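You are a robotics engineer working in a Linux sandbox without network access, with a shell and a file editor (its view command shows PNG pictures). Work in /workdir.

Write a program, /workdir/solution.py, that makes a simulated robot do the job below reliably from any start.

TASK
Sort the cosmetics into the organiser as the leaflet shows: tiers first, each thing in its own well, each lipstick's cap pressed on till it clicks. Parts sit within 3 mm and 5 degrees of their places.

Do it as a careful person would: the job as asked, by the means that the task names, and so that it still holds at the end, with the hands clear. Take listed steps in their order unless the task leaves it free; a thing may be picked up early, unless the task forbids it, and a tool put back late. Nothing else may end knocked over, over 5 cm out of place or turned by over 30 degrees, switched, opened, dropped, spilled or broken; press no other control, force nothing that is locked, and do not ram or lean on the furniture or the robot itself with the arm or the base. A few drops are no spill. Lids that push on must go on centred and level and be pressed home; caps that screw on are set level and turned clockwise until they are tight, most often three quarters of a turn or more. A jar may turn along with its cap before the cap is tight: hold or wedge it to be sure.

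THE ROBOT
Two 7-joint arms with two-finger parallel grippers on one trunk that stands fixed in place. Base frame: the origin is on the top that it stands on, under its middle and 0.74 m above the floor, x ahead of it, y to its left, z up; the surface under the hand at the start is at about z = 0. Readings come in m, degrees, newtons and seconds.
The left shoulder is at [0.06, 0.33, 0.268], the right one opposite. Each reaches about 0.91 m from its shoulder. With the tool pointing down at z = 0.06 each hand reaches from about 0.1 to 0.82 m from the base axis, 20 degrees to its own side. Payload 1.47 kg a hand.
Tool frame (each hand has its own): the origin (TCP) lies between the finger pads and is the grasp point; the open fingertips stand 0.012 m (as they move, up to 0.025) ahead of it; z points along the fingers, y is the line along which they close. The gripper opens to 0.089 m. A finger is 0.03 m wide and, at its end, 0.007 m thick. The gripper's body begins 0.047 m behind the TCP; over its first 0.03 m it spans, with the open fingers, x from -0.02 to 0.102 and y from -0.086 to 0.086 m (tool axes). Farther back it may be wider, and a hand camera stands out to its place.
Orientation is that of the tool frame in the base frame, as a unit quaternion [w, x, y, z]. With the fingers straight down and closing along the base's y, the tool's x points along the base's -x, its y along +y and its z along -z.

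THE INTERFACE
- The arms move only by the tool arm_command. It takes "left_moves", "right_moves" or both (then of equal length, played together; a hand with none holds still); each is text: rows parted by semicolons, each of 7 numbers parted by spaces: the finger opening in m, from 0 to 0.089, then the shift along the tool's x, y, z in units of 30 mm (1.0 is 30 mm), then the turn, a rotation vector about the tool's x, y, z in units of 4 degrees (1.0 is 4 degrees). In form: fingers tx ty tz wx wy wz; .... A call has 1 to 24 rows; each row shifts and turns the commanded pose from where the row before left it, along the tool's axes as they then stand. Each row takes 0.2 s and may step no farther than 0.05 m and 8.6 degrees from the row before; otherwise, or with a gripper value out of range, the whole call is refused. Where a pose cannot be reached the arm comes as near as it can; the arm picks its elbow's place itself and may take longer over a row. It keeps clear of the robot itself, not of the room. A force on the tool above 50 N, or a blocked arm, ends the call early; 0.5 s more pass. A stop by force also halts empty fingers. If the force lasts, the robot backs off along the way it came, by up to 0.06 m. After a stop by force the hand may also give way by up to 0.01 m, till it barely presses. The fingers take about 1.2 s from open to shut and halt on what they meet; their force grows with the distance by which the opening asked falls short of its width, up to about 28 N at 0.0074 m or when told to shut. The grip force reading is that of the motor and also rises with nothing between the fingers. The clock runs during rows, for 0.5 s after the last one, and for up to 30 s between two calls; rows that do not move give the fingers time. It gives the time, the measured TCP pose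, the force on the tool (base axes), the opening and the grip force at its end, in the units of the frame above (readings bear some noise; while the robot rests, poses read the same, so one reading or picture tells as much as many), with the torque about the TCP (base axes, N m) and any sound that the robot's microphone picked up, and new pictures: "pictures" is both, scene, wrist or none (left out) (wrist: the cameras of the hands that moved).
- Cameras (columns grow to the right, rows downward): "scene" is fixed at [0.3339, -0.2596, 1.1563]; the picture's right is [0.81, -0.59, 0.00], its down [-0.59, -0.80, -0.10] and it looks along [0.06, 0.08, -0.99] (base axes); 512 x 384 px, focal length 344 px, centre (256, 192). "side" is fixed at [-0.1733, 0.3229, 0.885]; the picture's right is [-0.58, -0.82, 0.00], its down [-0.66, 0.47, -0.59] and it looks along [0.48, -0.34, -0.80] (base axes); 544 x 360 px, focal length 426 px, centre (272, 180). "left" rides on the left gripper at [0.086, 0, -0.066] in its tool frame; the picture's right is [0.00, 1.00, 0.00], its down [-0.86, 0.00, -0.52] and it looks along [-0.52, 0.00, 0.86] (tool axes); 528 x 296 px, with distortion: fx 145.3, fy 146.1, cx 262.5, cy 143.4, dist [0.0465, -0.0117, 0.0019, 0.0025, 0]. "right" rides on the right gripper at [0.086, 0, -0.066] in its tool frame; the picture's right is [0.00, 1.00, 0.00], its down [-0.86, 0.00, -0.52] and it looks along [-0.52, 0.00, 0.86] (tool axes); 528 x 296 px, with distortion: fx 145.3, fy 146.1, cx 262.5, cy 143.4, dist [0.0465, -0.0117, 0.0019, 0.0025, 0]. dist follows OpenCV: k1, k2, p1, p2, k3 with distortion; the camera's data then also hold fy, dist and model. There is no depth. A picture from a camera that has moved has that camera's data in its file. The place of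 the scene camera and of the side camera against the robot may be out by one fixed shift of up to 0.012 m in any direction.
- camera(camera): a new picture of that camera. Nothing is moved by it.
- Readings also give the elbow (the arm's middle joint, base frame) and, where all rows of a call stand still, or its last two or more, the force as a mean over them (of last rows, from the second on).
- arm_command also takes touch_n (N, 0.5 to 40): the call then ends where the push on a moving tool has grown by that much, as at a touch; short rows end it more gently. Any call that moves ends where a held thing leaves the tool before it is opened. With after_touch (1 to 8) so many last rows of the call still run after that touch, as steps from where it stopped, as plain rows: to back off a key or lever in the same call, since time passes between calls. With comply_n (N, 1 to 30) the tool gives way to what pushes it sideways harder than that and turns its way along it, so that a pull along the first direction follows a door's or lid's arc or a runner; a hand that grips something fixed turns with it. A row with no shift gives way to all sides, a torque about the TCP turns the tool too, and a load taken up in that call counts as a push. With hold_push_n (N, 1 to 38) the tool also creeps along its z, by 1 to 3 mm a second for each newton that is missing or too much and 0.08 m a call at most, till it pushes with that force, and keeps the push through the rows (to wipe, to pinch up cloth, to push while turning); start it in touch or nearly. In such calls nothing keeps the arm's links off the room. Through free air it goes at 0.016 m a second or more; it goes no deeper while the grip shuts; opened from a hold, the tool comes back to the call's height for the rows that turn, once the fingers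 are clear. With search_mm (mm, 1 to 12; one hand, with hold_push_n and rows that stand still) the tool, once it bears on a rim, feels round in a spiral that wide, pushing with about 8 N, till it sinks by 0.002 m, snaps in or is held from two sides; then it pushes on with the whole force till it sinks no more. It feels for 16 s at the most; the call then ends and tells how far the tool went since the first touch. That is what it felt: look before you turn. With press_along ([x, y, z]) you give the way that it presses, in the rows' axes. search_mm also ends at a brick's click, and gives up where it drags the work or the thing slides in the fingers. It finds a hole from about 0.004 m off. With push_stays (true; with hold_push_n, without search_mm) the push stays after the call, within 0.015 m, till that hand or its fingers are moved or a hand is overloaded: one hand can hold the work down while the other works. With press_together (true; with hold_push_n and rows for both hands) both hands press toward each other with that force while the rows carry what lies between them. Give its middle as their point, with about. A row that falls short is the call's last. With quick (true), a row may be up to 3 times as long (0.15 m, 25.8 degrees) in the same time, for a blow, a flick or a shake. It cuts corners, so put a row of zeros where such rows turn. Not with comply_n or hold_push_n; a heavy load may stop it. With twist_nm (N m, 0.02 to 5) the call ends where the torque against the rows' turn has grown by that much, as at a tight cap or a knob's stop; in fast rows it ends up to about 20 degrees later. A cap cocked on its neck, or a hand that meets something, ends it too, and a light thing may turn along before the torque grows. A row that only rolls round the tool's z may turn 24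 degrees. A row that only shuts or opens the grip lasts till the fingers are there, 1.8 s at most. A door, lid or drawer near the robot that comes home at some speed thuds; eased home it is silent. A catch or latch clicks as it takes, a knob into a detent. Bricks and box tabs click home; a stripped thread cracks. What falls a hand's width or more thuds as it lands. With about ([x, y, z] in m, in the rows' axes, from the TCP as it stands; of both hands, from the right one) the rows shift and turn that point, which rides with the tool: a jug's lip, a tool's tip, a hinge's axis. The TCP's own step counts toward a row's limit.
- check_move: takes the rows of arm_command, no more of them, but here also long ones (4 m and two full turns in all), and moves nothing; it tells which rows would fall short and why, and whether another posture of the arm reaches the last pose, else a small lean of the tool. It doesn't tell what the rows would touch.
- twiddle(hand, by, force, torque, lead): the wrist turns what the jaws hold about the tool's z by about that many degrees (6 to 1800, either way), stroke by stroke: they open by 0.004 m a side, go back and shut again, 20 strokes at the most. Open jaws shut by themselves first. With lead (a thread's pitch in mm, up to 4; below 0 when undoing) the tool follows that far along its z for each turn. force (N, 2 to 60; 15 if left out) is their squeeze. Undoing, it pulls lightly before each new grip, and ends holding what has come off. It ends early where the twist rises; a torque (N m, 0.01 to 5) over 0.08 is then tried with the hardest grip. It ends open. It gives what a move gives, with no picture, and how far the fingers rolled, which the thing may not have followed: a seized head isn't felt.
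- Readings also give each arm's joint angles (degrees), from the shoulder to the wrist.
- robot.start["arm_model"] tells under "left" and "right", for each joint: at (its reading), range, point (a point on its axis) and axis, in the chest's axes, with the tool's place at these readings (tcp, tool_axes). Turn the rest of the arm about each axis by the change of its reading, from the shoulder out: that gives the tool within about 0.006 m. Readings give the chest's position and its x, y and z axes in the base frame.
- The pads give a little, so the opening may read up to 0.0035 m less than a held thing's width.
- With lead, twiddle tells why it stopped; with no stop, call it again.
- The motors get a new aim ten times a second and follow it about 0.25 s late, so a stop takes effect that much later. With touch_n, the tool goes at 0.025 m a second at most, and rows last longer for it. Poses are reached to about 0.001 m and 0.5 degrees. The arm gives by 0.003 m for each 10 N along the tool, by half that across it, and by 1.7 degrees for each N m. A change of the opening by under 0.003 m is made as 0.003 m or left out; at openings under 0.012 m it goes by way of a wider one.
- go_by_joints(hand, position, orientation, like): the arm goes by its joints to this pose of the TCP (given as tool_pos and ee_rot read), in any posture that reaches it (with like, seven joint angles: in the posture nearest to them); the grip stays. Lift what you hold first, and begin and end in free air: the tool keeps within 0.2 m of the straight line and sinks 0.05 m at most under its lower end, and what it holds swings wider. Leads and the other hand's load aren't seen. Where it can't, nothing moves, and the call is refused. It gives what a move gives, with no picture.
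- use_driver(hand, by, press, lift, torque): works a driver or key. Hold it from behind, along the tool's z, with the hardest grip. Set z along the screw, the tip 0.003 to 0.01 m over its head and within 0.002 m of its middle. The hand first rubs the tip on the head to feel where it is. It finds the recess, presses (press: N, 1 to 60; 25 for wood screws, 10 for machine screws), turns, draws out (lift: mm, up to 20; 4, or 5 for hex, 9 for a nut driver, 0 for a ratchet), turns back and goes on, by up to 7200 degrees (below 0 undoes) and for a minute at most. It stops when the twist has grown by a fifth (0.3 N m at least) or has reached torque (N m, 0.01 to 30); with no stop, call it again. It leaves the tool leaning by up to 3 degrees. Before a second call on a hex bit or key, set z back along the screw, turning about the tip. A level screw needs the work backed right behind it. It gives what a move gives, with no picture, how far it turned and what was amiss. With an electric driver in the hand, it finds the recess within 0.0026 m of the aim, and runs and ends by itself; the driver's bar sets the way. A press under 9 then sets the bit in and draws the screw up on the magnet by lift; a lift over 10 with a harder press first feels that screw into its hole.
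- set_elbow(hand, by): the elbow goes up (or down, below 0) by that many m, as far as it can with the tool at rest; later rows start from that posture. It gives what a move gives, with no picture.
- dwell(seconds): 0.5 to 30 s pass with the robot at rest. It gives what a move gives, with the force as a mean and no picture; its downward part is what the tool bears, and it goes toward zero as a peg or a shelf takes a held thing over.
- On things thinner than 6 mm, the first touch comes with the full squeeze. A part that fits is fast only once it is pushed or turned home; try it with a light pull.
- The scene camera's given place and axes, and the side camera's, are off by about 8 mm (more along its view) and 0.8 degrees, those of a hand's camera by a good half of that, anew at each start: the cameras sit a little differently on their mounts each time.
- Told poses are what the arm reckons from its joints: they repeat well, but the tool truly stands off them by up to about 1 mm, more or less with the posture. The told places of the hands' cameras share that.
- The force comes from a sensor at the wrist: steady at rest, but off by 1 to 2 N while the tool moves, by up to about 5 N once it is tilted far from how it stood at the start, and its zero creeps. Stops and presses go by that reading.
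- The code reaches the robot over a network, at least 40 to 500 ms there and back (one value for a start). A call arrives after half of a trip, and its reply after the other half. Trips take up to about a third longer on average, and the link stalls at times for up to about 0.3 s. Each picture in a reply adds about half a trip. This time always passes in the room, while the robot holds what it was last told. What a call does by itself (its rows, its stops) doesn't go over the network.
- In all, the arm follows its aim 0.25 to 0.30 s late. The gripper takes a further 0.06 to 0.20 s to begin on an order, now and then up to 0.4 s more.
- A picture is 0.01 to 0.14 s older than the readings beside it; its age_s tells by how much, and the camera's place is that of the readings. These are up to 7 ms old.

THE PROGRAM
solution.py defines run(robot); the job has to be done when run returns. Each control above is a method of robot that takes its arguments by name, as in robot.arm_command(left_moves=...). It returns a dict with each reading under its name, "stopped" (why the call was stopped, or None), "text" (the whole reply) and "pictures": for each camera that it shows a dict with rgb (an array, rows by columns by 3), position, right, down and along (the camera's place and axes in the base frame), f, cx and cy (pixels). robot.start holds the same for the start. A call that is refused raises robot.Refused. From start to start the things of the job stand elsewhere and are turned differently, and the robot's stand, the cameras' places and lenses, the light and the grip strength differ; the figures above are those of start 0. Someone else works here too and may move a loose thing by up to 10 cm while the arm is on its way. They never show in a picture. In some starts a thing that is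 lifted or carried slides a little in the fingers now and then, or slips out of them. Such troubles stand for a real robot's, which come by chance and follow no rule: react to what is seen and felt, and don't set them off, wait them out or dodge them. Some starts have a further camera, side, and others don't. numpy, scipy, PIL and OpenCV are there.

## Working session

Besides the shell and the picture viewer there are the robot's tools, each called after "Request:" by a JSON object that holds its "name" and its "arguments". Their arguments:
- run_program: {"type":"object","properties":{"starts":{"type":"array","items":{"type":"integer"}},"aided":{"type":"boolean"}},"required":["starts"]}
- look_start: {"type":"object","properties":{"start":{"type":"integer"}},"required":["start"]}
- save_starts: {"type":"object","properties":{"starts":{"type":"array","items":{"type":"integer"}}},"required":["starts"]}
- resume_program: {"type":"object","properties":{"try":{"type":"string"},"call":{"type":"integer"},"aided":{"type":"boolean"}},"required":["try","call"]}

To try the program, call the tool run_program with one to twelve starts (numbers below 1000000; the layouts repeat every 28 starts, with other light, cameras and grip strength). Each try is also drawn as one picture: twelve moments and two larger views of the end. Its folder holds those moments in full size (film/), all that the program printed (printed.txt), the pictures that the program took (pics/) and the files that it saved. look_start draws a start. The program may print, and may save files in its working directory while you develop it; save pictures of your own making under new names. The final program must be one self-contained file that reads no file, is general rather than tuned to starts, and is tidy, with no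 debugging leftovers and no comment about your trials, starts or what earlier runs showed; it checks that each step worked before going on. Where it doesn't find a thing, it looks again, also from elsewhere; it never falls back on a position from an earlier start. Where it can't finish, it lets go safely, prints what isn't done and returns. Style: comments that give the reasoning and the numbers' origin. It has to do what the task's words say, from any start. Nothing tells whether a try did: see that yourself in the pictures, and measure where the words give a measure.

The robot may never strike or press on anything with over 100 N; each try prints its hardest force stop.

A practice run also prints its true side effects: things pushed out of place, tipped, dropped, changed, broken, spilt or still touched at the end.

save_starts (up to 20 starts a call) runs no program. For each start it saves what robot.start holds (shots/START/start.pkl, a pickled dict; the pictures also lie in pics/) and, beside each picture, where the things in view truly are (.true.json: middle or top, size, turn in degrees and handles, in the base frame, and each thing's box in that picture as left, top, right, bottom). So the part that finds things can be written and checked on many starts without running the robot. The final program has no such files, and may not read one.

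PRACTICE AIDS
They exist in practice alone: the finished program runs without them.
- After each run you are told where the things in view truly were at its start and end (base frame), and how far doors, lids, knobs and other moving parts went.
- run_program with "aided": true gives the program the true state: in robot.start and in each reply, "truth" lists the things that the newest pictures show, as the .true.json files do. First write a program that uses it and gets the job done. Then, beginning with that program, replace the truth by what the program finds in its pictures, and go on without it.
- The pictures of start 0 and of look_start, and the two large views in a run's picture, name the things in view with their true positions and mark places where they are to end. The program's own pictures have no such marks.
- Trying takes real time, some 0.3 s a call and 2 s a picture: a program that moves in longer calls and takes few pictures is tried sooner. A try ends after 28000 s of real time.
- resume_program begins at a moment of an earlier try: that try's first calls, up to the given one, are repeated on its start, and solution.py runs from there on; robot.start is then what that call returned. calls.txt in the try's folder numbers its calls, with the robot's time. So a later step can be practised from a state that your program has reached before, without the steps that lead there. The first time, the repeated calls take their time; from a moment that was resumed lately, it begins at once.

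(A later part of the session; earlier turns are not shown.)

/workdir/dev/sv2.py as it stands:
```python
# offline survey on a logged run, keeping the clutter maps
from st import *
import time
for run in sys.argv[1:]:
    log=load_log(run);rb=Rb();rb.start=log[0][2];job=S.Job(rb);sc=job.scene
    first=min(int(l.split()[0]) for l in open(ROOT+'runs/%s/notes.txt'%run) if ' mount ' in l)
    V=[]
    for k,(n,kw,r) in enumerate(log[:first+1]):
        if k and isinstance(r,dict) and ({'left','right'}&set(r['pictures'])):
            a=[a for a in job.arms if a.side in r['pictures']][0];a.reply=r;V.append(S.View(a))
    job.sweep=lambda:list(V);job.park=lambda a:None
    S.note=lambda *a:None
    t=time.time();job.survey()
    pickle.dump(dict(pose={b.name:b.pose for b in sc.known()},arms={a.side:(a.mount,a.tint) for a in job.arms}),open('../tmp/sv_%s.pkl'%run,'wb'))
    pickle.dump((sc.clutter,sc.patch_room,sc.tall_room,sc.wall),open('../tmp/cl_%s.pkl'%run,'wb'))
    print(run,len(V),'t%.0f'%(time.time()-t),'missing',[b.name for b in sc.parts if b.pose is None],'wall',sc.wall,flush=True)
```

Request:
{"name": "run_program", "arguments": {"starts": [100,101,102,103,104,105,106,107,108,109,110,111]}}

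```text
start 100: the program ran to its end; ended at 2483 s after 1347 calls; force stops 0; side effects: none; picture: runs/030_start100/film.png
truly, at the start (base frame, m): low tier middle [0.323, -0.352, 0.013], turned 2.0 degrees; lipstick middle [0.287, 0.256, 0.038], turned -90.0 degrees; lipstick middle [0.223, 0.256, 0.038], turned -90.0 degrees; lipstick middle [0.223, 0.128, 0.038], turned -90.0 degrees; glitter pot middle [0.223, 0.192, 0.022], turned -90.0 degrees; hair wax pot middle [0.224, 0.064, 0.023], turned -90.0 degrees; middle tier middle [0.281, -0.432, 0.02], turned -1.0 degrees; cologne bottle middle [0.287, 0.128, 0.039], turned -90.0 degrees; primer bottle middle [0.287, 0.192, 0.045], turned -90.0 degrees; foundation bottle middle [0.46, 0.246, 0.047], turned -90.0 degrees; cleansing milk bottle middle [0.46, 0.118, 0.046], turned -90.0 degrees; high tier middle [0.402, -0.531, 0.028], turned -4.0 degrees; hand cream tube middle [0.524, 0.182, 0.053], turned -90.0 degrees; aloe gel bottle middle [0.524, 0.118, 0.06], turned -90.0 degrees; mascara middle [0.46, 0.182, 0.052], turned -90.0 degrees; blusher brush middle [0.46, 0.054, 0.055], turned -90.0 degrees
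truly, at the end (base frame, m): low tier middle [0.277, -0.159, 0.023], turned -90.0 degrees; lipstick middle [0.277, -0.062, 0.054], turned -90.0 degrees; lipstick middle [0.277, -0.11, 0.054], turned -93.0 degrees; lipstick middle [0.277, -0.16, 0.054], turned 173.0 degrees; glitter pot middle [0.277, -0.208, 0.038], turned -88.0 degrees; hair wax pot middle [0.276, -0.257, 0.039], turned -90.0 degrees; middle tier middle [0.329, -0.16, 0.03], turned -90.0 degrees; cologne bottle middle [0.328, -0.062, 0.066], turned -90.0 degrees; primer bottle middle [0.328, -0.127, 0.072], turned -90.0 degrees; foundation bottle middle [0.329, -0.192, 0.073], turned -91.0 degrees; cleansing milk bottle middle [0.328, -0.257, 0.072], turned -92.0 degrees; high tier middle [0.379, -0.16, 0.038], turned -90.0 degrees; hand cream tube middle [0.38, -0.062, 0.093], turned -91.0 degrees; aloe gel bottle middle [0.379, -0.11, 0.1], turned -90.0 degrees; mascara middle [0.38, -0.159, 0.092], turned -90.0 degrees; blusher brush middle [0.379, -0.208, 0.095], turned -88.0 degrees
the low tier has slipped out of the fingers
the purple lipstick has slipped out of the fingers
the red cap has slipped out of the fingers
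all is in its place

start 101: the program ran to its end; ended at 2183 s after 1085 calls; force stops 0; side effects: none; picture: runs/030_start101/film.png
truly, at the start (base frame, m): low tier middle [0.367, -0.297, 0.013], turned 3.0 degrees; lipstick middle [0.27, 0.303, 0.038], turned -76.0 degrees; lipstick middle [0.208, 0.288, 0.038], turned -76.0 degrees; lipstick middle [0.238, 0.163, 0.038], turned -76.0 degrees; glitter pot middle [0.223, 0.226, 0.022], turned -76.0 degrees; hair wax pot middle [0.254, 0.101, 0.023], turned -76.0 degrees; middle tier middle [0.376, -0.388, 0.02], turned 10.0 degrees; cologne bottle middle [0.301, 0.179, 0.039], turned -76.0 degrees; primer bottle middle [0.285, 0.241, 0.045], turned -76.0 degrees; foundation bottle middle [0.508, 0.335, 0.047], turned -96.0 degrees; cleansing milk bottle middle [0.494, 0.207, 0.046], turned -96.0 degrees; high tier middle [0.343, -0.5, 0.028], turned 173.0 degrees; hand cream tube middle [0.565, 0.264, 0.053], turned -96.0 degrees; aloe gel bottle middle [0.558, 0.2, 0.06], turned -96.0 degrees; mascara middle [0.501, 0.271, 0.052], turned -96.0 degrees; blusher brush middle [0.487, 0.144, 0.055], turned -96.0 degrees
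truly, at the end (base frame, m): low tier middle [0.277, -0.11, 0.023], turned -90.0 degrees; lipstick middle [0.277, -0.012, 0.054], turned -90.0 degrees; lipstick middle [0.277, -0.11, 0.054], turned -90.0 degrees; glitter pot middle [0.277, -0.159, 0.038], turned -90.0 degrees; hair wax pot middle [0.277, -0.208, 0.039], turned -90.0 degrees; middle tier middle [0.329, -0.11, 0.03], turned -90.0 degrees; cologne bottle middle [0.329, -0.012, 0.066], turned -90.0 degrees; primer bottle middle [0.329, -0.077, 0.072], turned -90.0 degrees; foundation bottle middle [0.328, -0.142, 0.073], turned -90.0 degrees; cleansing milk bottle middle [0.328, -0.208, 0.072], turned -90.0 degrees; high tier middle [0.379, -0.11, 0.038], turned -90.0 degrees; hand cream tube middle [0.379, -0.012, 0.093], turned -98.0 degrees; aloe gel bottle middle [0.379, -0.062, 0.1], turned -90.0 degrees; mascara middle [0.378, -0.11, 0.092], turned -89.0 degrees; blusher brush middle [0.378, -0.159, 0.095], turned -89.0 degrees; kabuki brush middle [0.378, -0.209, 0.086], turned -90.0 degrees
all is in its place

start 102: the program ran to its end; ended at 2168 s after 1188 calls; force stops 0; side effects: none; picture: runs/030_start102/film.png
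truly, at the start (base frame, m): low tier middle [0.37, -0.452, 0.013], turned 0.0 degrees; lipstick middle [0.268, 0.133, 0.038], turned -106.0 degrees; lipstick middle [0.206, 0.15, 0.038], turned -106.0 degrees; lipstick middle [0.171, 0.027, 0.038], turned -106.0 degrees; glitter pot middle [0.189, 0.089, 0.022], turned -106.0 degrees; hair wax pot middle [0.154, -0.035, 0.023], turned -106.0 degrees; middle tier middle [0.373, -0.519, 0.02], turned -1.0 degrees; cologne bottle middle [0.233, 0.009, 0.039], turned -106.0 degrees; primer bottle middle [0.25, 0.071, 0.045], turned -106.0 degrees; foundation bottle middle [0.45, 0.149, 0.047], turned -92.0 degrees; cleansing milk bottle middle [0.447, 0.021, 0.046], turned -92.0 degrees; high tier middle [0.3, -0.601, 0.028], turned 2.0 degrees; hand cream tube middle [0.513, 0.083, 0.053], turned -92.0 degrees; aloe gel bottle middle [0.511, 0.019, 0.06], turned -92.0 degrees; mascara middle [0.449, 0.085, 0.052], turned -92.0 degrees; blusher brush middle [0.445, -0.043, 0.055], turned -92.0 degrees
truly, at the end (base frame, m): low tier middle [0.278, -0.26, 0.023], turned -90.0 degrees; lipstick middle [0.277, -0.162, 0.054], turned -89.0 degrees; lipstick middle [0.278, -0.211, 0.054], turned -91.0 degrees; lipstick middle [0.277, -0.26, 0.054], turned -90.0 degrees; glitter pot middle [0.277, -0.309, 0.038], turned -90.0 degrees; hair wax pot middle [0.277, -0.358, 0.039], turned -90.0 degrees; middle tier middle [0.328, -0.26, 0.03], turned -90.0 degrees; cologne bottle middle [0.328, -0.161, 0.066], turned -89.0 degrees; primer bottle middle [0.329, -0.226, 0.072], turned -90.0 degrees; foundation bottle middle [0.329, -0.292, 0.073], turned -89.0 degrees; cleansing milk bottle middle [0.328, -0.357, 0.072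], turned -89.0 degrees; high tier middle [0.379, -0.26, 0.038], turned -90.0 degrees; hand cream tube middle [0.379, -0.162, 0.093], turned -88.0 degrees; aloe gel bottle middle [0.379, -0.211, 0.1], turned -90.0 degrees; mascara middle [0.378, -0.26, 0.092], turned -92.0 degrees; blusher brush middle [0.379, -0.309, 0.095], turned -89.0 degrees
not done: glitter

start 103: the program ran to its end; ended at 2182 s after 1185 calls; force stops 0; side effects: none; picture: runs/030_start103/film.png
truly, at the start (base frame, m): low tier middle [0.36, -0.253, 0.013], turned -3.0 degrees; lipstick middle [0.304, 0.368, 0.038], turned -106.0 degrees; lipstick middle [0.242, 0.386, 0.038], turned -106.0 degrees; lipstick middle [0.207, 0.263, 0.038], turned -106.0 degrees; glitter pot middle [0.225, 0.324, 0.022], turned -106.0 degrees; hair wax pot middle [0.189, 0.201, 0.023], turned -106.0 degrees; middle tier middle [0.299, -0.333, 0.02], turned -4.0 degrees; cologne bottle middle [0.268, 0.245, 0.039], turned -106.0 degrees; primer bottle middle [0.286, 0.306, 0.045], turned -106.0 degrees; foundation bottle middle [0.454, 0.33, 0.047], turned -90.0 degrees; cleansing milk bottle middle [0.455, 0.202, 0.046], turned -90.0 degrees; high tier middle [0.297, -0.448, 0.028], turned -14.0 degrees; hand cream tube middle [0.518, 0.266, 0.053], turned -90.0 degrees; aloe gel bottle middle [0.519, 0.202, 0.06], turned -90.0 degrees; mascara middle [0.454, 0.266, 0.052], turned -90.0 degrees; blusher brush middle [0.455, 0.138, 0.055], turned -90.0 degrees
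truly, at the end (base frame, m): low tier middle [0.277, -0.059, 0.023], turned -90.0 degrees; lipstick middle [0.277, 0.039, 0.054], turned -91.0 degrees; lipstick middle [0.277, -0.01, 0.054], turned -90.0 degrees; lipstick middle [0.277, -0.059, 0.054], turned -89.0 degrees; glitter pot middle [0.276, -0.109, 0.038], turned 90.0 degrees; hair wax pot middle [0.277, -0.157, 0.039], turned -90.0 degrees; middle tier middle [0.328, -0.06, 0.03], turned -90.0 degrees; cologne bottle middle [0.329, 0.038, 0.066], turned -89.0 degrees; primer bottle middle [0.329, -0.028, 0.072], turned -91.0 degrees; foundation bottle middle [0.329, -0.093, 0.073], turned -90.0 degrees; cleansing milk bottle middle [0.328, -0.159, 0.072], turned -89.0 degrees; high tier middle [0.379, -0.06, 0.038], turned -90.0 degrees; hand cream tube middle [0.379, 0.038, 0.093], turned -86.0 degrees; aloe gel bottle middle [0.379, -0.011, 0.1], turned -90.0 degrees; mascara middle [0.379, -0.06, 0.092], turned -90.0 degrees; blusher brush middle [0.379, -0.109, 0.095], turned -90.0 degrees
the pink cap isn't where it was
all is in its place

start 104: the program ran to its end; ended at 2046 s after 1138 calls; force stops 0; side effects: none; picture: runs/030_start104/film.png
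truly, at the start (base frame, m): low tier middle [0.325, -0.262, 0.013], turned 1.0 degrees; lipstick middle [0.3, 0.34, 0.038], turned -99.0 degrees; lipstick middle [0.237, 0.351, 0.038], turned -99.0 degrees; lipstick middle [0.216, 0.224, 0.038], turned -99.0 degrees; glitter pot middle [0.227, 0.288, 0.022], turned -99.0 degrees; hair wax pot middle [0.206, 0.161, 0.023], turned -99.0 degrees; middle tier middle [0.298, -0.327, 0.02], turned 179.0 degrees; cologne bottle middle [0.28, 0.214, 0.039], turned -99.0 degrees; primer bottle middle [0.29, 0.277, 0.045], turned -99.0 degrees; foundation bottle middle [0.499, 0.399, 0.047], turned -103.0 degrees; cleansing milk bottle middle [0.47, 0.274, 0.046], turned -103.0 degrees; high tier middle [0.365, -0.454, 0.028], turned 150.0 degrees; hand cream tube middle [0.547, 0.322, 0.053], turned -103.0 degrees; aloe gel bottle middle [0.532, 0.26, 0.06], turned -103.0 degrees; mascara middle [0.484, 0.337, 0.052], turned -103.0 degrees; blusher brush middle [0.455, 0.212, 0.055], turned -103.0 degrees
truly, at the end (base frame, m): low tier middle [0.277, -0.06, 0.023], turned -90.0 degrees; lipstick middle [0.277, 0.038, 0.054], turned -89.0 degrees; lipstick middle [0.277, -0.01, 0.054], turned -90.0 degrees; lipstick middle [0.277, -0.06, 0.054], turned -91.0 degrees; glitter pot middle [0.277, -0.108, 0.038], turned 103.0 degrees; hair wax pot middle [0.276, -0.158, 0.039], turned -89.0 degrees; middle tier middle [0.328, -0.06, 0.03], turned -90.0 degrees; cologne bottle middle [0.329, 0.039, 0.066], turned -89.0 degrees; primer bottle middle [0.329, -0.027, 0.072], turned -90.0 degrees; foundation bottle middle [0.329, -0.092, 0.073], turned -89.0 degrees; cleansing milk bottle middle [0.327, -0.158, 0.072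], turned -91.0 degrees; high tier middle [0.379, -0.06, 0.038], turned -90.0 degrees; hand cream tube middle [0.379, 0.038, 0.093], turned -89.0 degrees; aloe gel bottle middle [0.379, -0.01, 0.1], turned -90.0 degrees; mascara middle [0.379, -0.06, 0.092], turned -90.0 degrees; blusher brush middle [0.379, -0.109, 0.095], turned -90.0 degrees
the pink cap isn't where it was
all is in its place

start 105: the program ran to its end; ended at 2242 s after 1218 calls; force stops 0; side effects: none; picture: runs/030_start105/film.png
truly, at the start (base frame, m): low tier middle [0.339, -0.393, 0.013], turned -4.0 degrees; lipstick middle [0.294, 0.21, 0.038], turned -92.0 degrees; lipstick middle [0.23, 0.213, 0.038], turned -92.0 degrees; lipstick middle [0.225, 0.085, 0.038], turned -92.0 degrees; glitter pot middle [0.228, 0.149, 0.022], turned -92.0 degrees; hair wax pot middle [0.223, 0.021, 0.023], turned -92.0 degrees; middle tier middle [0.193, -0.477, 0.02], turned -3.0 degrees; cologne bottle middle [0.289, 0.082, 0.039], turned -92.0 degrees; primer bottle middle [0.292, 0.146, 0.045], turned -92.0 degrees; foundation bottle middle [0.412, 0.226, 0.047], turned -90.0 degrees; cleansing milk bottle middle [0.413, 0.098, 0.046], turned -90.0 degrees; high tier middle [0.254, -0.614, 0.028], turned -171.0 degrees; hand cream tube middle [0.476, 0.162, 0.053], turned -90.0 degrees; aloe gel bottle middle [0.477, 0.098, 0.06], turned -90.0 degrees; mascara middle [0.412, 0.162, 0.052], turned -90.0 degrees; blusher brush middle [0.413, 0.034, 0.055], turned -90.0 degrees
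truly, at the end (base frame, m): low tier middle [0.227, -0.21, 0.023], turned -90.0 degrees; lipstick middle [0.226, -0.112, 0.054], turned -91.0 degrees; lipstick middle [0.227, -0.161, 0.054], turned -90.0 degrees; lipstick middle [0.226, -0.209, 0.054], turned -89.0 degrees; glitter pot middle [0.226, -0.259, 0.038], turned -90.0 degrees; hair wax pot middle [0.227, -0.307, 0.039], turned -91.0 degrees; middle tier middle [0.279, -0.209, 0.03], turned -90.0 degrees; cologne bottle middle [0.279, -0.111, 0.066], turned -89.0 degrees; primer bottle middle [0.279, -0.176, 0.072], turned -90.0 degrees; foundation bottle middle [0.278, -0.242, 0.073], turned -90.0 degrees; cleansing milk bottle middle [0.279, -0.307, 0.072], turned -91.0 degrees; high tier middle [0.329, -0.209, 0.038], turned -90.0 degrees; hand cream tube middle [0.329, -0.111, 0.093], turned -90.0 degrees; aloe gel bottle middle [0.328, -0.16, 0.1], turned -91.0 degrees; mascara middle [0.329, -0.209, 0.092], turned -91.0 degrees; blusher brush middle [0.328, -0.258, 0.095], turned -89.0 degrees
the hand met something over the middle tier
all is in its place

start 106: the program ran to its end; ended at 2317 s after 1193 calls; force stops 0; side effects: none; picture: runs/030_start106/film.png
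truly, at the start (base frame, m): low tier middle [0.38, -0.442, 0.013], turned 4.0 degrees; lipstick middle [0.204, 0.168, 0.038], turned -75.0 degrees; lipstick middle [0.142, 0.151, 0.038], turned -75.0 degrees; lipstick middle [0.176, 0.028, 0.038], turned -75.0 degrees; glitter pot middle [0.159, 0.09, 0.022], turned -75.0 degrees; hair wax pot middle [0.193, -0.034, 0.023], turned -75.0 degrees; middle tier middle [0.269, -0.551, 0.02], turned 4.0 degrees; cologne bottle middle [0.238, 0.045, 0.039], turned -75.0 degrees; primer bottle middle [0.221, 0.107, 0.045], turned -75.0 degrees; foundation bottle middle [0.503, 0.186, 0.047], turned -95.0 degrees; cleansing milk bottle middle [0.493, 0.058, 0.046], turned -95.0 degrees; high tier middle [0.312, -0.713, 0.028], turned -142.0 degrees; hand cream tube middle [0.562, 0.117, 0.053], turned -95.0 degrees; aloe gel bottle middle [0.557, 0.053, 0.06], turned -95.0 degrees; mascara middle [0.498, 0.122, 0.052], turned -95.0 degrees; blusher brush middle [0.488, -0.006, 0.055], turned -95.0 degrees
truly, at the end (base frame, m): low tier middle [0.277, -0.26, 0.023], turned -90.0 degrees; lipstick middle [0.277, -0.162, 0.054], turned -90.0 degrees; lipstick middle [0.277, -0.211, 0.054], turned -89.0 degrees; lipstick middle [0.277, -0.26, 0.054], turned -90.0 degrees; glitter pot middle [0.277, -0.308, 0.038], turned -90.0 degrees; hair wax pot middle [0.277, -0.358, 0.039], turned -91.0 degrees; middle tier middle [0.329, -0.26, 0.03], turned -90.0 degrees; cologne bottle middle [0.329, -0.161, 0.066], turned -90.0 degrees; primer bottle middle [0.33, -0.227, 0.072], turned -90.0 degrees; foundation bottle middle [0.33, -0.293, 0.073], turned -90.0 degrees; cleansing milk bottle middle [0.33, -0.358, 0.072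], turned -90.0 degrees; high tier middle [0.379, -0.26, 0.038], turned -90.0 degrees; hand cream tube middle [0.379, -0.162, 0.093], turned -92.0 degrees; aloe gel bottle middle [0.379, -0.211, 0.1], turned -90.0 degrees; mascara middle [0.379, -0.26, 0.092], turned -90.0 degrees; blusher brush middle [0.38, -0.309, 0.095], turned -88.0 degrees
all is in its place

start 107: the program ran to its end; ended at 2192 s after 1168 calls; force stops 0; side effects: none; picture: runs/030_start107/film.png
truly, at the start (base frame, m): low tier middle [0.407, -0.54, 0.013], turned 1.0 degrees; lipstick middle [0.259, 0.04, 0.038], turned -115.0 degrees; lipstick middle [0.201, 0.067, 0.038], turned -115.0 degrees; lipstick middle [0.147, -0.049, 0.038], turned -115.0 degrees; glitter pot middle [0.174, 0.009, 0.022], turned -115.0 degrees; hair wax pot middle [0.12, -0.107, 0.023], turned -115.0 degrees; middle tier middle [0.355, -0.635, 0.02], turned 5.0 degrees; cologne bottle middle [0.205, -0.076, 0.039], turned -115.0 degrees; primer bottle middle [0.232, -0.018, 0.045], turned -115.0 degrees; foundation bottle middle [0.514, 0.083, 0.047], turned -106.0 degrees; cleansing milk bottle middle [0.479, -0.04, 0.046], turned -106.0 degrees; high tier middle [0.336, -0.72, 0.028], turned -2.0 degrees; hand cream tube middle [0.558, 0.004, 0.053], turned -106.0 degrees; aloe gel bottle middle [0.541, -0.057, 0.06], turned -106.0 degrees; mascara middle [0.497, 0.022, 0.052], turned -106.0 degrees; blusher brush middle [0.462, -0.101, 0.055], turned -106.0 degrees
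truly, at the end (base frame, m): low tier middle [0.277, -0.36, 0.023], turned -90.0 degrees; lipstick middle [0.277, -0.262, 0.054], turned -89.0 degrees; lipstick middle [0.277, -0.311, 0.054], turned -91.0 degrees; lipstick middle [0.277, -0.36, 0.054], turned -91.0 degrees; glitter pot middle [0.276, -0.409, 0.038], turned -90.0 degrees; hair wax pot middle [0.276, -0.457, 0.039], turned -90.0 degrees; middle tier middle [0.328, -0.361, 0.03], turned -90.0 degrees; cologne bottle middle [0.327, -0.262, 0.066], turned -90.0 degrees; primer bottle middle [0.327, -0.328, 0.072], turned -90.0 degrees; foundation bottle middle [0.328, -0.394, 0.073], turned -89.0 degrees; cleansing milk bottle middle [0.328, -0.459, 0.072], turned -90.0 degrees; high tier middle [0.379, -0.36, 0.038], turned -90.0 degrees; hand cream tube middle [0.379, -0.262, 0.093], turned -94.0 degrees; aloe gel bottle middle [0.38, -0.311, 0.1], turned -90.0 degrees; mascara middle [0.38, -0.36, 0.092], turned -89.0 degrees; blusher brush middle [0.379, -0.409, 0.095], turned -89.0 degrees
the low tier has slipped out of the fingers
the high tier doesn't go into its place
all is in its place

start 108: the program ran to its end; ended at 2361 s after 1266 calls; force stops 0; side effects: none; picture: runs/030_start108/film.png
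truly, at the start (base frame, m): low tier middle [0.281, -0.204, 0.013], turned 180.0 degrees; lipstick middle [0.267, 0.415, 0.038], turned -72.0 degrees; lipstick middle [0.206, 0.395, 0.038], turned -72.0 degrees; lipstick middle [0.247, 0.273, 0.038], turned -72.0 degrees; glitter pot middle [0.226, 0.334, 0.022], turned -72.0 degrees; hair wax pot middle [0.267, 0.212, 0.023], turned -72.0 degrees; middle tier middle [0.318, -0.279, 0.02], turned -5.0 degrees; cologne bottle middle [0.307, 0.293, 0.039], turned -72.0 degrees; primer bottle middle [0.287, 0.354, 0.045], turned -72.0 degrees; foundation bottle middle [0.5, 0.437, 0.047], turned -97.0 degrees; cleansing milk bottle middle [0.485, 0.31, 0.046], turned -97.0 degrees; high tier middle [0.362, -0.398, 0.028], turned 162.0 degrees; hand cream tube middle [0.556, 0.366, 0.053], turned -97.0 degrees; aloe gel bottle middle [0.548, 0.303, 0.06], turned -97.0 degrees; mascara middle [0.492, 0.374, 0.052], turned -97.0 degrees; blusher brush middle [0.477, 0.247, 0.055], turned -97.0 degrees
truly, at the end (base frame, m): low tier middle [0.278, -0.01, 0.023], turned -90.0 degrees; lipstick middle [0.278, 0.088, 0.054], turned -90.0 degrees; lipstick middle [0.277, 0.038, 0.054], turned -91.0 degrees; lipstick middle [0.277, -0.01, 0.054], turned -90.0 degrees; glitter pot middle [0.278, -0.059, 0.038], turned 118.0 degrees; hair wax pot middle [0.277, -0.109, 0.039], turned -90.0 degrees; middle tier middle [0.328, -0.009, 0.03], turned -90.0 degrees; cologne bottle middle [0.328, 0.089, 0.066], turned -90.0 degrees; primer bottle middle [0.327, 0.023, 0.072], turned -91.0 degrees; foundation bottle middle [0.327, -0.042, 0.073], turned -90.0 degrees; cleansing milk bottle middle [0.327, -0.107, 0.072],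 turned -90.0 degrees; high tier middle [0.379, -0.01, 0.038], turned -90.0 degrees; hand cream tube middle [0.379, 0.088, 0.093], turned -89.0 degrees; aloe gel bottle middle [0.379, 0.038, 0.1], turned -89.0 degrees; mascara middle [0.379, -0.011, 0.092], turned -89.0 degrees; blusher brush middle [0.38, -0.06, 0.095], turned -90.0 degrees
the hand met something over the purple cap
the hand met something over the purple cap
all is in its place

start 109: the program ran to its end; ended at 2738 s after 1258 calls; force stops 0; side effects: none; picture: runs/030_start109/film.png
truly, at the start (base frame, m): low tier middle [0.326, -0.341, 0.013], turned 0.0 degrees; lipstick middle [0.253, 0.272, 0.038], turned -82.0 degrees; lipstick middle [0.189, 0.262, 0.038], turned -82.0 degrees; lipstick middle [0.208, 0.136, 0.038], turned -82.0 degrees; glitter pot middle [0.199, 0.199, 0.022], turned -82.0 degrees; hair wax pot middle [0.218, 0.073, 0.023], turned -82.0 degrees; middle tier middle [0.355, -0.413, 0.02], turned 3.0 degrees; cologne bottle middle [0.272, 0.145, 0.039], turned -82.0 degrees; primer bottle middle [0.262, 0.209, 0.045], turned -82.0 degrees; foundation bottle middle [0.449, 0.287, 0.047], turned -91.0 degrees; cleansing milk bottle middle [0.446, 0.159, 0.046], turned -91.0 degrees; high tier middle [0.4, -0.518, 0.028], turned -10.0 degrees; hand cream tube middle [0.512, 0.222, 0.053], turned -91.0 degrees; aloe gel bottle middle [0.51, 0.158, 0.06], turned -91.0 degrees; mascara middle [0.448, 0.223, 0.052], turned -91.0 degrees; blusher brush middle [0.445, 0.095, 0.055], turned -91.0 degrees
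truly, at the end (base frame, m): low tier middle [0.269, -0.162, 0.023], turned -92.0 degrees; lipstick middle [0.272, -0.064, 0.054], turned -90.0 degrees; lipstick middle [0.269, -0.163, 0.054], turned -93.0 degrees; glitter pot middle [0.267, -0.212, 0.038], turned -83.0 degrees; hair wax pot middle [0.265, -0.26, 0.039], turned -93.0 degrees; middle tier middle [0.321, -0.164, 0.03], turned -92.0 degrees; cologne bottle middle [0.325, -0.066, 0.066], turned -93.0 degrees; primer bottle middle [0.322, -0.131, 0.072], turned -92.0 degrees; foundation bottle middle [0.319, -0.197, 0.073], turned -89.0 degrees; cleansing milk bottle middle [0.317, -0.261, 0.072], turned -92.0 degrees; high tier middle [0.371, -0.165, 0.038], turned -92.0 degrees; hand cream tube middle [0.375, -0.068, 0.093], turned -95.0 degrees; aloe gel bottle middle [0.373, -0.117, 0.1], turned -92.0 degrees; mascara middle [0.371, -0.166, 0.092], turned -92.0 degrees; blusher brush middle [0.37, -0.214, 0.095], turned -91.0 degrees; kabuki brush middle [0.367, -0.263, 0.086], turned -93.0 degrees
the middle tier doesn't sit in its place
all is in its place

start 110: the program ran to its end; ended at 2683 s after 1462 calls; force stops 0; side effects: none; picture: runs/030_start110/film.png
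truly, at the start (base frame, m): low tier middle [0.39, -0.335, 0.013], turned 179.0 degrees; lipstick middle [0.241, 0.246, 0.038], turned -74.0 degrees; lipstick middle [0.18, 0.228, 0.038], turned -74.0 degrees; lipstick middle [0.216, 0.105, 0.038], turned -74.0 degrees; glitter pot middle [0.198, 0.167, 0.022], turned -74.0 degrees; hair wax pot middle [0.234, 0.044, 0.023], turned -74.0 degrees; middle tier middle [0.3, -0.468, 0.02], turned 8.0 degrees; cologne bottle middle [0.277, 0.123, 0.039], turned -74.0 degrees; primer bottle middle [0.259, 0.185, 0.045], turned -74.0 degrees; foundation bottle middle [0.46, 0.246, 0.047], turned -90.0 degrees; cleansing milk bottle middle [0.46, 0.118, 0.046], turned -90.0 degrees; high tier middle [0.412, -0.576, 0.028], turned -11.0 degrees; hand cream tube middle [0.524, 0.182, 0.053], turned -90.0 degrees; aloe gel bottle middle [0.524, 0.118, 0.06], turned -90.0 degrees; mascara middle [0.46, 0.182, 0.052], turned -90.0 degrees; blusher brush middle [0.46, 0.054, 0.055], turned -90.0 degrees
truly, at the end (base frame, m): low tier middle [0.279, -0.159, 0.023], turned -90.0 degrees; lipstick middle [0.279, -0.061, 0.054], turned -101.0 degrees; lipstick middle [0.279, -0.11, 0.054], turned -90.0 degrees; lipstick middle [0.279, -0.159, 0.054], turned -91.0 degrees; glitter pot middle [0.278, -0.208, 0.038], turned -90.0 degrees; hair wax pot middle [0.278, -0.257, 0.039], turned -90.0 degrees; middle tier middle [0.329, -0.16, 0.03], turned -90.0 degrees; cologne bottle middle [0.33, -0.063, 0.066], turned -91.0 degrees; primer bottle middle [0.329, -0.128, 0.072], turned -95.0 degrees; foundation bottle middle [0.329, -0.193, 0.073], turned -91.0 degrees; cleansing milk bottle middle [0.328, -0.258, 0.072], turned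 -90.0 degrees; high tier middle [0.38, -0.16, 0.038], turned -90.0 degrees; hand cream tube middle [0.38, -0.062, 0.093], turned -92.0 degrees; aloe gel bottle middle [0.381, -0.111, 0.1], turned -90.0 degrees; mascara middle [0.381, -0.16, 0.092], turned -91.0 degrees; blusher brush middle [0.38, -0.208, 0.095], turned -92.0 degrees
the middle tier isn't where it was
the red cap hasn't clicked
the red cap hasn't clicked
the red cap hasn't clicked
the red cap hasn't clicked
the red cap hasn't clicked
the red cap hasn't clicked
the red cap hasn't clicked
the red cap hasn't clicked
the red cap hasn't clicked
the red cap hasn't clicked
the red cap hasn't clicked
the red cap hasn't clicked
the red cap hasn't clicked
the red cap hasn't clicked
the red cap hasn't clicked
the red cap hasn't clicked
the red cap hasn't clicked
the red cap hasn't clicked
the red cap hasn't clicked
the red cap hasn't clicked
the red cap hasn't clicked
the red cap hasn't clicked
the red cap hasn't clicked
the red cap hasn't clicked
not done: red cap

start 111: the program did not end by itself; ended at 205 s after 106 calls; force stops 0; side effects: none; picture: runs/030_start111/film.png
truly, at the start (base frame, m): low tier middle [0.299, -0.288, 0.013], turned 1.0 degrees; lipstick middle [0.243, 0.302, 0.038], turned -68.0 degrees; lipstick middle [0.184, 0.278, 0.038], turned -68.0 degrees; lipstick middle [0.232, 0.159, 0.038], turned -68.0 degrees; glitter pot middle [0.208, 0.219, 0.022], turned -68.0 degrees; hair wax pot middle [0.256, 0.1, 0.023], turned -68.0 degrees; middle tier middle [0.32, -0.367, 0.02], turned 1.0 degrees; cologne bottle middle [0.291, 0.184, 0.039], turned -68.0 degrees; primer bottle middle [0.267, 0.243, 0.045], turned -68.0 degrees; foundation bottle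 middle [0.43, 0.33, 0.047], turned -88.0 degrees; cleansing milk bottle middle [0.435, 0.202, 0.046], turned -88.0 degrees; high tier middle [0.426, -0.513, 0.028], turned -36.0 degrees; hand cream tube middle [0.497, 0.268, 0.053], turned -88.0 degrees; aloe gel bottle middle [0.499, 0.204, 0.06], turned -88.0 degrees; mascara middle [0.433, 0.266, 0.052], turned -88.0 degrees; blusher brush middle [0.438, 0.138, 0.055], turned -88.0 degrees
truly, at the end (base frame, m): low tier middle [0.299, -0.288, 0.013], turned 1.0 degrees; lipstick middle [0.243, 0.302, 0.038], turned -68.0 degrees; lipstick middle [0.184, 0.278, 0.038], turned -68.0 degrees; lipstick middle [0.232, 0.159, 0.038], turned -68.0 degrees; glitter pot middle [0.208, 0.219, 0.022], turned -68.0 degrees; hair wax pot middle [0.256, 0.1, 0.023], turned -68.0 degrees; middle tier middle [0.32, -0.367, 0.02], turned 1.0 degrees; cologne bottle middle [0.291, 0.184, 0.039], turned -68.0 degrees; primer bottle middle [0.267, 0.243, 0.045], turned -68.0 degrees; foundation bottle middle [0.43, 0.33, 0.047], turned -88.0 degrees; cleansing milk bottle middle [0.435, 0.202, 0.046], turned -88.0 degrees; high tier middle [0.426, -0.513, 0.028], turned -36.0 degrees; hand cream tube middle [0.497, 0.268, 0.053], turned -88.0 degrees; aloe gel bottle middle [0.499, 0.204, 0.06], turned -88.0 degrees; mascara middle [0.433, 0.266, 0.052], turned -88.0 degrees; blusher brush middle [0.438, 0.138, 0.055], turned -88.0 degrees
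```

```bash
cd /workdir; ls -la --time-style=full-iso runs/030_start111 | head -20; tail -5 runs/030_start111/printed.txt; tail -4 runs/030_start111/calls.txt | cut -c1-200; tail -5 runs/030_start111/notes.txt; ls -l --time-style=full-iso runs/030_start1*/film.png | awk '{print $7,$9}'; grep -n "red cap\|heard\|press" runs/030_start110/notes.txt | cut -c1-150 | sed -n 1,200p | awk '$0~/./' | tail -n +8 | head -60
```

```text
total 1800
drwxr-xr-x  4 agent agent    4096 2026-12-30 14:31:13.745667779 +0000 .
drwxr-xr-x 90 agent agent    4096 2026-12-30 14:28:49.349663315 +0000 ..
-rw-r--r--  1 agent agent    2386 1970-01-01 00:00:00.000000000 +0000 calls.txt
drwxr-xr-x  2 agent agent    4096 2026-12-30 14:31:12.281667734 +0000 film
-rw-r--r--  1 agent agent 1530710 1970-01-01 00:00:00.000000000 +0000 film.png
-rw-r--r--  1 agent agent  152349 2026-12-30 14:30:24.787034944 +0000 log.pkl
-rw-r--r--  1 agent agent    2200 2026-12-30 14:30:24.801504251 +0000 notes.txt
drwxr-xr-x  2 agent agent    4096 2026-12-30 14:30:57.453947464 +0000 pics
-rw-r--r--  1 agent agent       0 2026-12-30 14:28:48.590263556 +0000 printed.txt
-rw-r--r--  1 agent agent  125758 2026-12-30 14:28:48.284777081 +0000 solution.py
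-rw-r--r--  1 agent agent    2125 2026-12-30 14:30:24.779457240 +0000 states.pkl
103 200.8 s arm_command
104 202.6 s go_by_joints
105 203.0 s check_move
106 204.2 s arm_command
66 travel right [440 -250 230] 90.0 room 99.0 [.00 .00]
68   elbow [-16.5 -17.1 26.5 95.4] [12.2 -15.2 .05 103] [12.6 -15.2 -.40 102]
70 travel right [440 -50.0 230] 90.0 room 99.0 [.00 .00]
73 travel right [260 -50.0 230] -90.0 room 99.0 [.00 .00]
77 travel right [260 -250 230] -90.0 room 71.9 [.00 .00]
00:00:00.000000000 runs/030_start100/film.png
00:00:00.000000000 runs/030_start101/film.png
00:00:00.000000000 runs/030_start102/film.png
00:00:00.000000000 runs/030_start103/film.png
00:00:00.000000000 runs/030_start104/film.png
00:00:00.000000000 runs/030_start105/film.png
00:00:00.000000000 runs/030_start106/film.png
00:00:00.000000000 runs/030_start107/film.png
00:00:00.000000000 runs/030_start108/film.png
00:00:00.000000000 runs/030_start109/film.png
00:00:00.000000000 runs/030_start110/film.png
00:00:00.000000000 runs/030_start111/film.png
163:267 down red cap [.00 -.21 .14]
164:270 confirm red cap 1.42 1.43 1.02 [-.28 .54] .13
165:271 PLAN over red cap right [350 -420 .00] 1.00
167:275 confirm red cap 1.25 1.41 .98 [.10 -.85] .18
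168:279 confirm red cap 1.26 1.37 1.01 [-.06 -.65] .63
169:283 width red cap 20.4 20.9 32.9
173:293 down red cap [-.50 .34 -.04]
175:299 confirm red cap 1.16 1.16 .95 [.55 .06] .00
176:299 WAY UP red cap -.03
195:339  nb red cap .97 192
550:960 PLAN home red cap right [.00 -.00 45.1] -1.00 -60.0 180
553:966 confirm red cap 1.12 1.15 .95 [.20 .18] .00
556:970 confirm red cap .53 .61 .77 [-.02 .11] .00
557:974 width red cap 20.4 20.9 32.9
561:981  held red cap .79 [-.90 -.02 -.28] .05
564:984  held red cap .71 [.03 .02 -.11] .05
566:988 insert red cap [.60 .14 17.3] 17.3
568:990 heard snap
570:993 confirm red cap .73 .92 .78 [.40 .83] .00
571:993 HOME red cap [.40 .83 -.00]
573:998 confirm red cap 1.01 1.02 .81 [.13 .42] .00
574:1003 press 14 [1.12 1.36 -.16]
575:1004 press 22 [1.72 2.16 -.26]
576:1005 press 30 [2.92 3.3 -.26]
577:1006 press 37 [2.92 4.6 -.06]
578:1007 TROUBLE the red cap hasn't clicked
580:1012 confirm red cap 1.01 1.04 .83 [.23 .06] .00
581:1017 press 14 [.80 1.50 -.56]
582:1018 press 22 [2.10 2.10 -.06]
583:1019 press 30 [1.80 3.2 -.46]
584:1020 press 37 [2.80 4.1 -.36]
585:1021 TROUBLE the red cap hasn't clicked
587:1026 confirm red cap 1.09 1.09 .84 [.25 .17] .00
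588:1031 press 14 [1.95 1.94 -.26]
589:1032 press 22 [2.45 2.04 -.36]
590:1033 press 30 [3.1 3.5 -.16]
591:1034 press 37 [3.5 4.7 -.16]
592:1035 TROUBLE the red cap hasn't clicked
594:1040 confirm red cap .90 .94 .73 [.44 .22] .00
595:1045 press 14 [.90 1.92 -.26]
596:1046 press 22 [1.60 2.62 -.36]
597:1047 press 30 [2.80 3.1 -.26]
598:1048 press 37 [3.6 4.2 .14]
599:1049 TROUBLE the red cap hasn't clicked
601:1054 confirm red cap .93 .96 .75 [-.02 .01] .00
602:1059 press 14 [1.53 2.31 -.46]
603:1060 press 22 [1.93 2.51 -.56]
604:1061 press 30 [2.73 3.8 -.36]
605:1062 press 37 [3.4 4.4 -.06]
606:1063 TROUBLE the red cap hasn't clicked
608:1068 confirm red cap 1.01 1.02 .80 [.22 .09] .00
609:1073 press 14 [1.21 2.21 -.36]
610:1074 press 22 [1.61 2.71 -.46]
611:1075 press 30 [2.61 4.4 .04]
612:1076 press 37 [3.1 4.8 .04]
613:1077 TROUBLE the red cap hasn't clicked
633:1121 press 14 [2.04 2.63 .54]
634:1122 press 22 [2.14 3.4 .24]
635:1123 heard snap
636:1123 press 30 [2.84 4.1 -.46]
```

```bash
cd /workdir; free -m; cat /sys/fs/cgroup/memory.max /sys/fs/cgroup/memory.peak /sys/fs/cgroup/memory.events 2>/dev/null; dmesg 2>/dev/null | tail -5; cd dev; OMP_NUM_THREADS=1 /usr/bin/env python3 - <<'EOF'
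import sys,resource
sys.argv=['x','030_start110']
exec(open('sv2.py').read())
print(resource.getrusage(resource.RUSAGE_SELF).ru_maxrss/1024,'MB')
EOF
sed -n 563,570p ../runs/030_start110/notes.txt
```

```text
               total        used        free      shared  buff/cache   available
Mem:            3984         299        3755          13         108        3685
Swap:              0           0           0
030_start110 20 t67 missing [] wall 780.0
766.40625 MB
984 inhand [.70 .70] [-.61 .00]
984  held red cap .71 [.03 .02 -.11] .05
984 confirm red lipstick .35 .50 .63 [-.53 .03] .00
988 insert red cap [.60 .14 17.3] 17.3
989 PUSH [1.28 1.32 16.9] 16.9
990 heard snap
990 SEARCH [-1.06 .02 -1.54] -1.26  it sank and bears again, or i
993 confirm red cap .73 .92 .78 [.40 .83] .00
```

```bash
cd /workdir/runs; f() { grep -v " travel \|  elbow\| nb " $1/notes.txt | grep -B$3 -A$4 "$2" | cut -c1-165; echo =====; }; f 030_start102 "REVIEW" 0 0; f 030_start105 "TROUBLE" 8 8; f 030_start108 "TROUBLE" 6 2
```

```text
1094 REVIEW 3 [.78 .98 .96 .71 .65 1.06 .91 1.12 .69 .85 1.13 .80 .48 1.08 -.05 .00 .14 .91 1.01 .87]
--
1136 REVIEW 3 [.80 .95 .94 .69 .66 1.06 .86 1.10 .70 .86 1.12 .76 .45 1.08 .16 .00 .19 .94 1.04 .90]
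--
1180 REVIEW 3 [.78 .98 .90 .72 .68 1.05 .89 1.12 .69 .87 1.10 .79 .46 1.09 .25 .00 .06 .93 1.03 .88]
=====
135 confirm base 1.56 1.59 1.09 [.09 .06] .03
136 PUSH [.30 .18 -.24] -.15
136 SEARCH [.30 .18 -.24] -.15 
139 confirm base 1.68 1.70 1.16 [.10 .00] .07
139 confirm low tier 1.45 1.48 1.12 [.19 .08] .09
139 HOME low tier [.09 .13 -.00]
141 PLAN home middle tier right [7.2 -.00 55.9] -.95 -180 .00
147 confirm middle tier 1.52 1.52 1.15 [-.03 -.15] .06
149 TROUBLE the hand met something over the middle tier
168 stock high tier 1.01
168 offers [1.10 1.10 1.10 1.10 1.05 1.05 1.05 .93]
168 found middle tier 1.10 [263 -498 20.0] [.00 .00 1.00] -3.0
168 PLAN home middle tier right [.00 -.00 52.3] -1.00 -180 .00
172 confirm middle tier 1.38 1.41 1.10 [.11 -.08] .01
176 confirm middle tier 1.45 1.45 1.10 [.07 -.22] .01
180 width middle tier 46.0 46.0 58.0
181 inhand [1.34 1.34] [-.00 .00]
=====
403 WAY UP pink cap .02
411 confirm purple cap 1.15 1.20 1.00 [-.04 .61] .41
417 confirm purple cap .95 1.05 .89 [-.51 -.34] .79
417 MOUTH purple cap -.76 -1.92
418 PLAN over purple cap right [350 -420 .00] 1.00
425 confirm purple cap 1.05 1.35 .97 [-.62 -.45] .20
428 TROUBLE the hand met something over the purple cap
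448 stock red cap .96
448 offers []
448 found purple cap 1.65 [442 -182 10.5] [.48 .88 .00] 61.1
453 confirm purple cap 1.19 1.18 .99 [.23 .48] .15
459 confirm purple cap .97 1.04 .89 [-.88 -.09] 1.90
459 MOUTH purple cap -.79 -1.91
460 PLAN over purple cap right [350 -420 .00] 1.00
467 confirm purple cap 1.15 1.35 .97 [-.68 -.26] .72
470 TROUBLE the hand met something over the purple cap
490 stock red cap .98
490 offers []
=====
```

```bash
cd /workdir/runs; f() { grep -v " travel \|  elbow\| nb \| stock " $1/notes.txt | grep -B$3 -A$4 "$2" | cut -c1-165; echo =====; }; f 030_start107 "TROUBLE the high" 40 22;  f 030_start109 "TROUBLE" 32 8; grep -h REVIEW 030_*/notes.txt | cut -c1-140
```

```text
213  held high tier 1.51 [-.69 .02 -.02] .88
213 confirm base 0 0 0 [.00 .00] .00
214 PUSH [.33 .45 4.8] 7.1
215 inhand [1.46 1.54] [-.00 -1.82]
215  held high tier 1.54 [.27 .02 -.08] .11
215 confirm base 0 0 0 [.00 .00] .00
216 SEARCH [.35 -1.04 4.9] 11.4 
217 inhand [1.55 1.55] [-.00 .00]
217  held high tier 1.56 [.11 .01 -.03] .03
217 confirm base 0 0 0 [.00 .00] .00
219 inhand [1.56 1.56] [-.00 -.00]
219  held high tier 1.55 [.02 .01 -.04] .04
219 confirm base 0 0 0 [.00 .00] .00
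223 insert high tier [-.13 -.50 9.0] 10.3
224 inhand [1.51 1.54] [.00 -.83]
224  held high tier 1.54 [-.63 .01 .01] .75
224 confirm base 0 0 0 [.00 .00] .00
225 PUSH [-.21 1.33 4.8] 6.0
226 inhand [1.46 1.59] [.00 -2.64]
226  held high tier 1.58 [.56 .01 -.14] .27
226 confirm base 0 0 0 [.00 .00] .00
227 SEARCH [-.00 -.67 5.0] 11.2 
228 inhand [1.59 1.59] [.00 .00]
228  held high tier 1.59 [.05 .01 -.04] .08
228 confirm base 0 0 0 [.00 .00] .00
230 inhand [1.56 1.56] [.00 -.00]
230  held high tier 1.57 [.21 .01 .19] .20
230 confirm base 0 0 0 [.00 .00] .00
234 insert high tier [-.40 -.30 9.1] 9.5
235 inhand [1.52 1.55] [.00 -.99]
235  held high tier 1.56 [-1.14 .00 -.11] 1.28
235 confirm base 0 0 0 [.00 .00] .00
236 PUSH [-.28 .34 5.1] 7.3
237 inhand [1.54 1.57] [.00 -1.82]
237  held high tier 1.58 [-1.60 .01 -.05] 1.92
237 confirm base 0 0 0 [.00 .00] .00
238 SEARCH [-.08 -1.15 4.9] 10.9 
239 inhand [1.59 1.59] [.00 .00]
239  held high tier 1.60 [-.08 .01 -.14] .18
239 confirm base 0 0 0 [.00 .00] .00
240 TROUBLE the high tier doesn't go into its place
246 inhand [.82 1.24] [4.8 -.00]
250 down high tier [.98 .13 -.27]
252 PLAN home high tier right [.00 -.00 67.3] -1.00 -180 -.00
256 confirm high tier 1.12 1.24 1.03 [2.06 -.06] .03
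259 confirm high tier 1.32 1.32 1.04 [.49 -.04] .00
263 width high tier 45.8 46.0 58.3
264 inhand [1.31 1.32] [.83 -.00]
270 inhand [1.51 1.51] [.00 .00]
270  held high tier 1.51 [-.13 .02 .54] .11
270 confirm base 0 0 0 [.00 .00] .00
274 inhand [1.56 1.56] [-.00 -.00]
274  held high tier 1.56 [.08 .02 -.01] .07
274 confirm base 0 0 0 [.00 .00] .00
278 insert high tier [.47 -.93 -.43] -.30
281 confirm base 0 0 0 [.00 .00] .00
281 confirm high tier 1.62 1.62 1.18 [-.01 -.21] .01
281 HOME high tier [-.01 -.21 -.00]
290 confirm red cap 1.12 1.19 .93 [-.06 -.13] .34
309 confirm red cap 1.11 1.27 1.00 [.21 .19] .38
309 MOUTH red cap -2.23 -.34
310 PLAN over red cap right [302 -640 10.5] .00
331 confirm red cap 1.15 1.24 1.01 [-.06 -.31] .27
=====
129 inhand [1.48 1.48] [.00 .00]
129  held low tier 1.48 [.10 .01 -.04] .15
129 confirm base 1.55 1.60 1.13 [-.56 .02] .10
133 insert low tier [-.17 -.12 6.5] 7.1
134 inhand [1.32 1.48] [.00 -2.18]
134  held low tier 1.48 [.05 .04 .02] .26
134 confirm base 1.53 1.57 1.12 [.31 .03] .11
135 PUSH [-.12 1.10 6.0] 11.9
136 SEARCH [-.37 -.90 -.22] 1.65  it sank and bears again, or i
139 confirm base 1.72 1.74 1.20 [-.00 -.20] .03
139 confirm low tier 1.52 1.58 1.15 [-.29 -.92] .01
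139 HOME low tier [-.29 -.69 -.00]
141 PLAN home middle tier right [.00 -.00 52.3] -1.00 -180 -.00
146 confirm middle tier 1.30 1.32 1.06 [.12 -.08] .04
150 confirm middle tier 1.40 1.42 1.09 [.14 -.33] .03
154 width middle tier 46.0 46.0 58.0
155 inhand [1.41 1.41] [-.00 -.00]
161 inhand [1.61 1.61] [.00 -.00]
161  held middle tier 1.61 [-.19 .03 -.03] .17
161 confirm base 1.53 1.54 1.13 [.39 -.12] .01
165 inhand [1.56 1.56] [-.00 .00]
165  held middle tier 1.57 [.12 .02 -.03] .06
165 confirm base 1.67 1.67 1.22 [.04 .03] .06
169 insert middle tier [.37 -.29 11.3] 11.4
170 inhand [1.56 1.56] [-.00 -.00]
170  held middle tier 1.56 [.02 .02 -.01] .03
170 confirm base 1.66 1.66 1.22 [.12 .02] .04
171 PUSH [-.42 -.63 8.1] 8.2
172 SEARCH [-8.3 -4.1 -3.2] -2.33 
175 confirm base .92 1.03 .71 [-.10 -.14] .06
175 confirm middle tier .57 1.63 1.18 [-8.4 -5.1] 1.94
175 HOME middle tier [-8.3 -4.9 -.00]
175 TROUBLE the middle tier doesn't sit in its place
194 offers [1.02 1.02 1.02 .85 .79 .79]
194 found middle tier 1.02 [320 -165 29.9] [-.00 -.00 1.00] -92.0
194 PLAN home middle tier left [.00 -.00 52.3] -1.00 -180 -.00
213 confirm middle tier 1.58 1.59 1.17 [-.00 -.21] .02
216 confirm middle tier 1.57 1.57 1.18 [-.03 -.18] .05
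220 width middle tier 46.0 46.0 56.4
221 inhand [1.53 1.55] [.83 -.83]
225 inhand [1.60 1.62] [.83 -.00]
=====
1336 REVIEW 3 [.86 1.02 1.04 .74 .69 1.09 .94 1.14 .77 .91 1.13 .84 .80 1.13 .11 .00 .06 .94 .94 .78]
1076 REVIEW 3 [.97 1.05 1.02 .74 .73 1.03 .94 1.14 .74 .84 1.10 .82 .73 1.10 .17 .23 .19 .89 .96 .85]
1094 REVIEW 3 [.78 .98 .96 .71 .65 1.06 .91 1.12 .69 .85 1.13 .80 .48 1.08 -.05 .00 .14 .91 1.01 .87]
1136 REVIEW 3 [.80 .95 .94 .69 .66 1.06 .86 1.10 .70 .86 1.12 .76 .45 1.08 .16 .00 .19 .94 1.04 .90]
1180 REVIEW 3 [.78 .98 .90 .72 .68 1.05 .89 1.12 .69 .87 1.10 .79 .46 1.09 .25 .00 .06 .93 1.03 .88]
1176 REVIEW 3 [.97 1.06 1.02 .74 .76 1.14 .91 1.14 .77 .87 1.14 .82 .68 1.12 .14 .00 .21 .97 .98 .88]
1129 REVIEW 3 [.95 1.06 1.03 .72 .71 1.08 .92 1.12 .75 .85 1.12 .78 .71 1.09 .06 .10 .04 .95 .99 .86]
1210 REVIEW 3 [.94 1.02 .99 .77 .74 1.05 .92 1.15 .72 .91 1.17 .83 .70 1.12 .13 .20 .01 .97 1.03 .89]
1185 REVIEW 3 [1.01 1.00 1.00 .77 .73 1.07 .95 1.15 .75 .78 1.07 .83 .73 1.12 .10 .00 .12 .98 1.05 .90]
1162 REVIEW 3 [.93 1.00 1.01 .77 .75 1.08 .96 1.14 .78 .87 1.16 .85 .65 1.12 .00 .38 .09 .97 1.05 .91]
1258 REVIEW 3 [1.02 1.04 1.02 .71 .70 1.05 .90 1.15 .73 .84 1.12 .85 .68 1.12 .13 .00 .19 .98 1.06 .88]
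1249 REVIEW 3 [.99 1.05 1.02 .75 .73 1.13 .97 1.13 .75 .82 1.16 .87 .73 1.14 .33 -.02 .24 .98 .98 .88]
1268 REVIEW 3 [.97 1.04 .98 .78 .72 1.11 .95 1.15 .81 .85 1.12 .83 .74 1.14 .13 .00 .13 .97 .97 .88]
1453 REVIEW 3 [.98 1.03 .99 .74 .73 1.10 .93 1.14 .78 .82 1.11 .82 .71 1.14 .20 .00 .04 .98 .97 .91]
```

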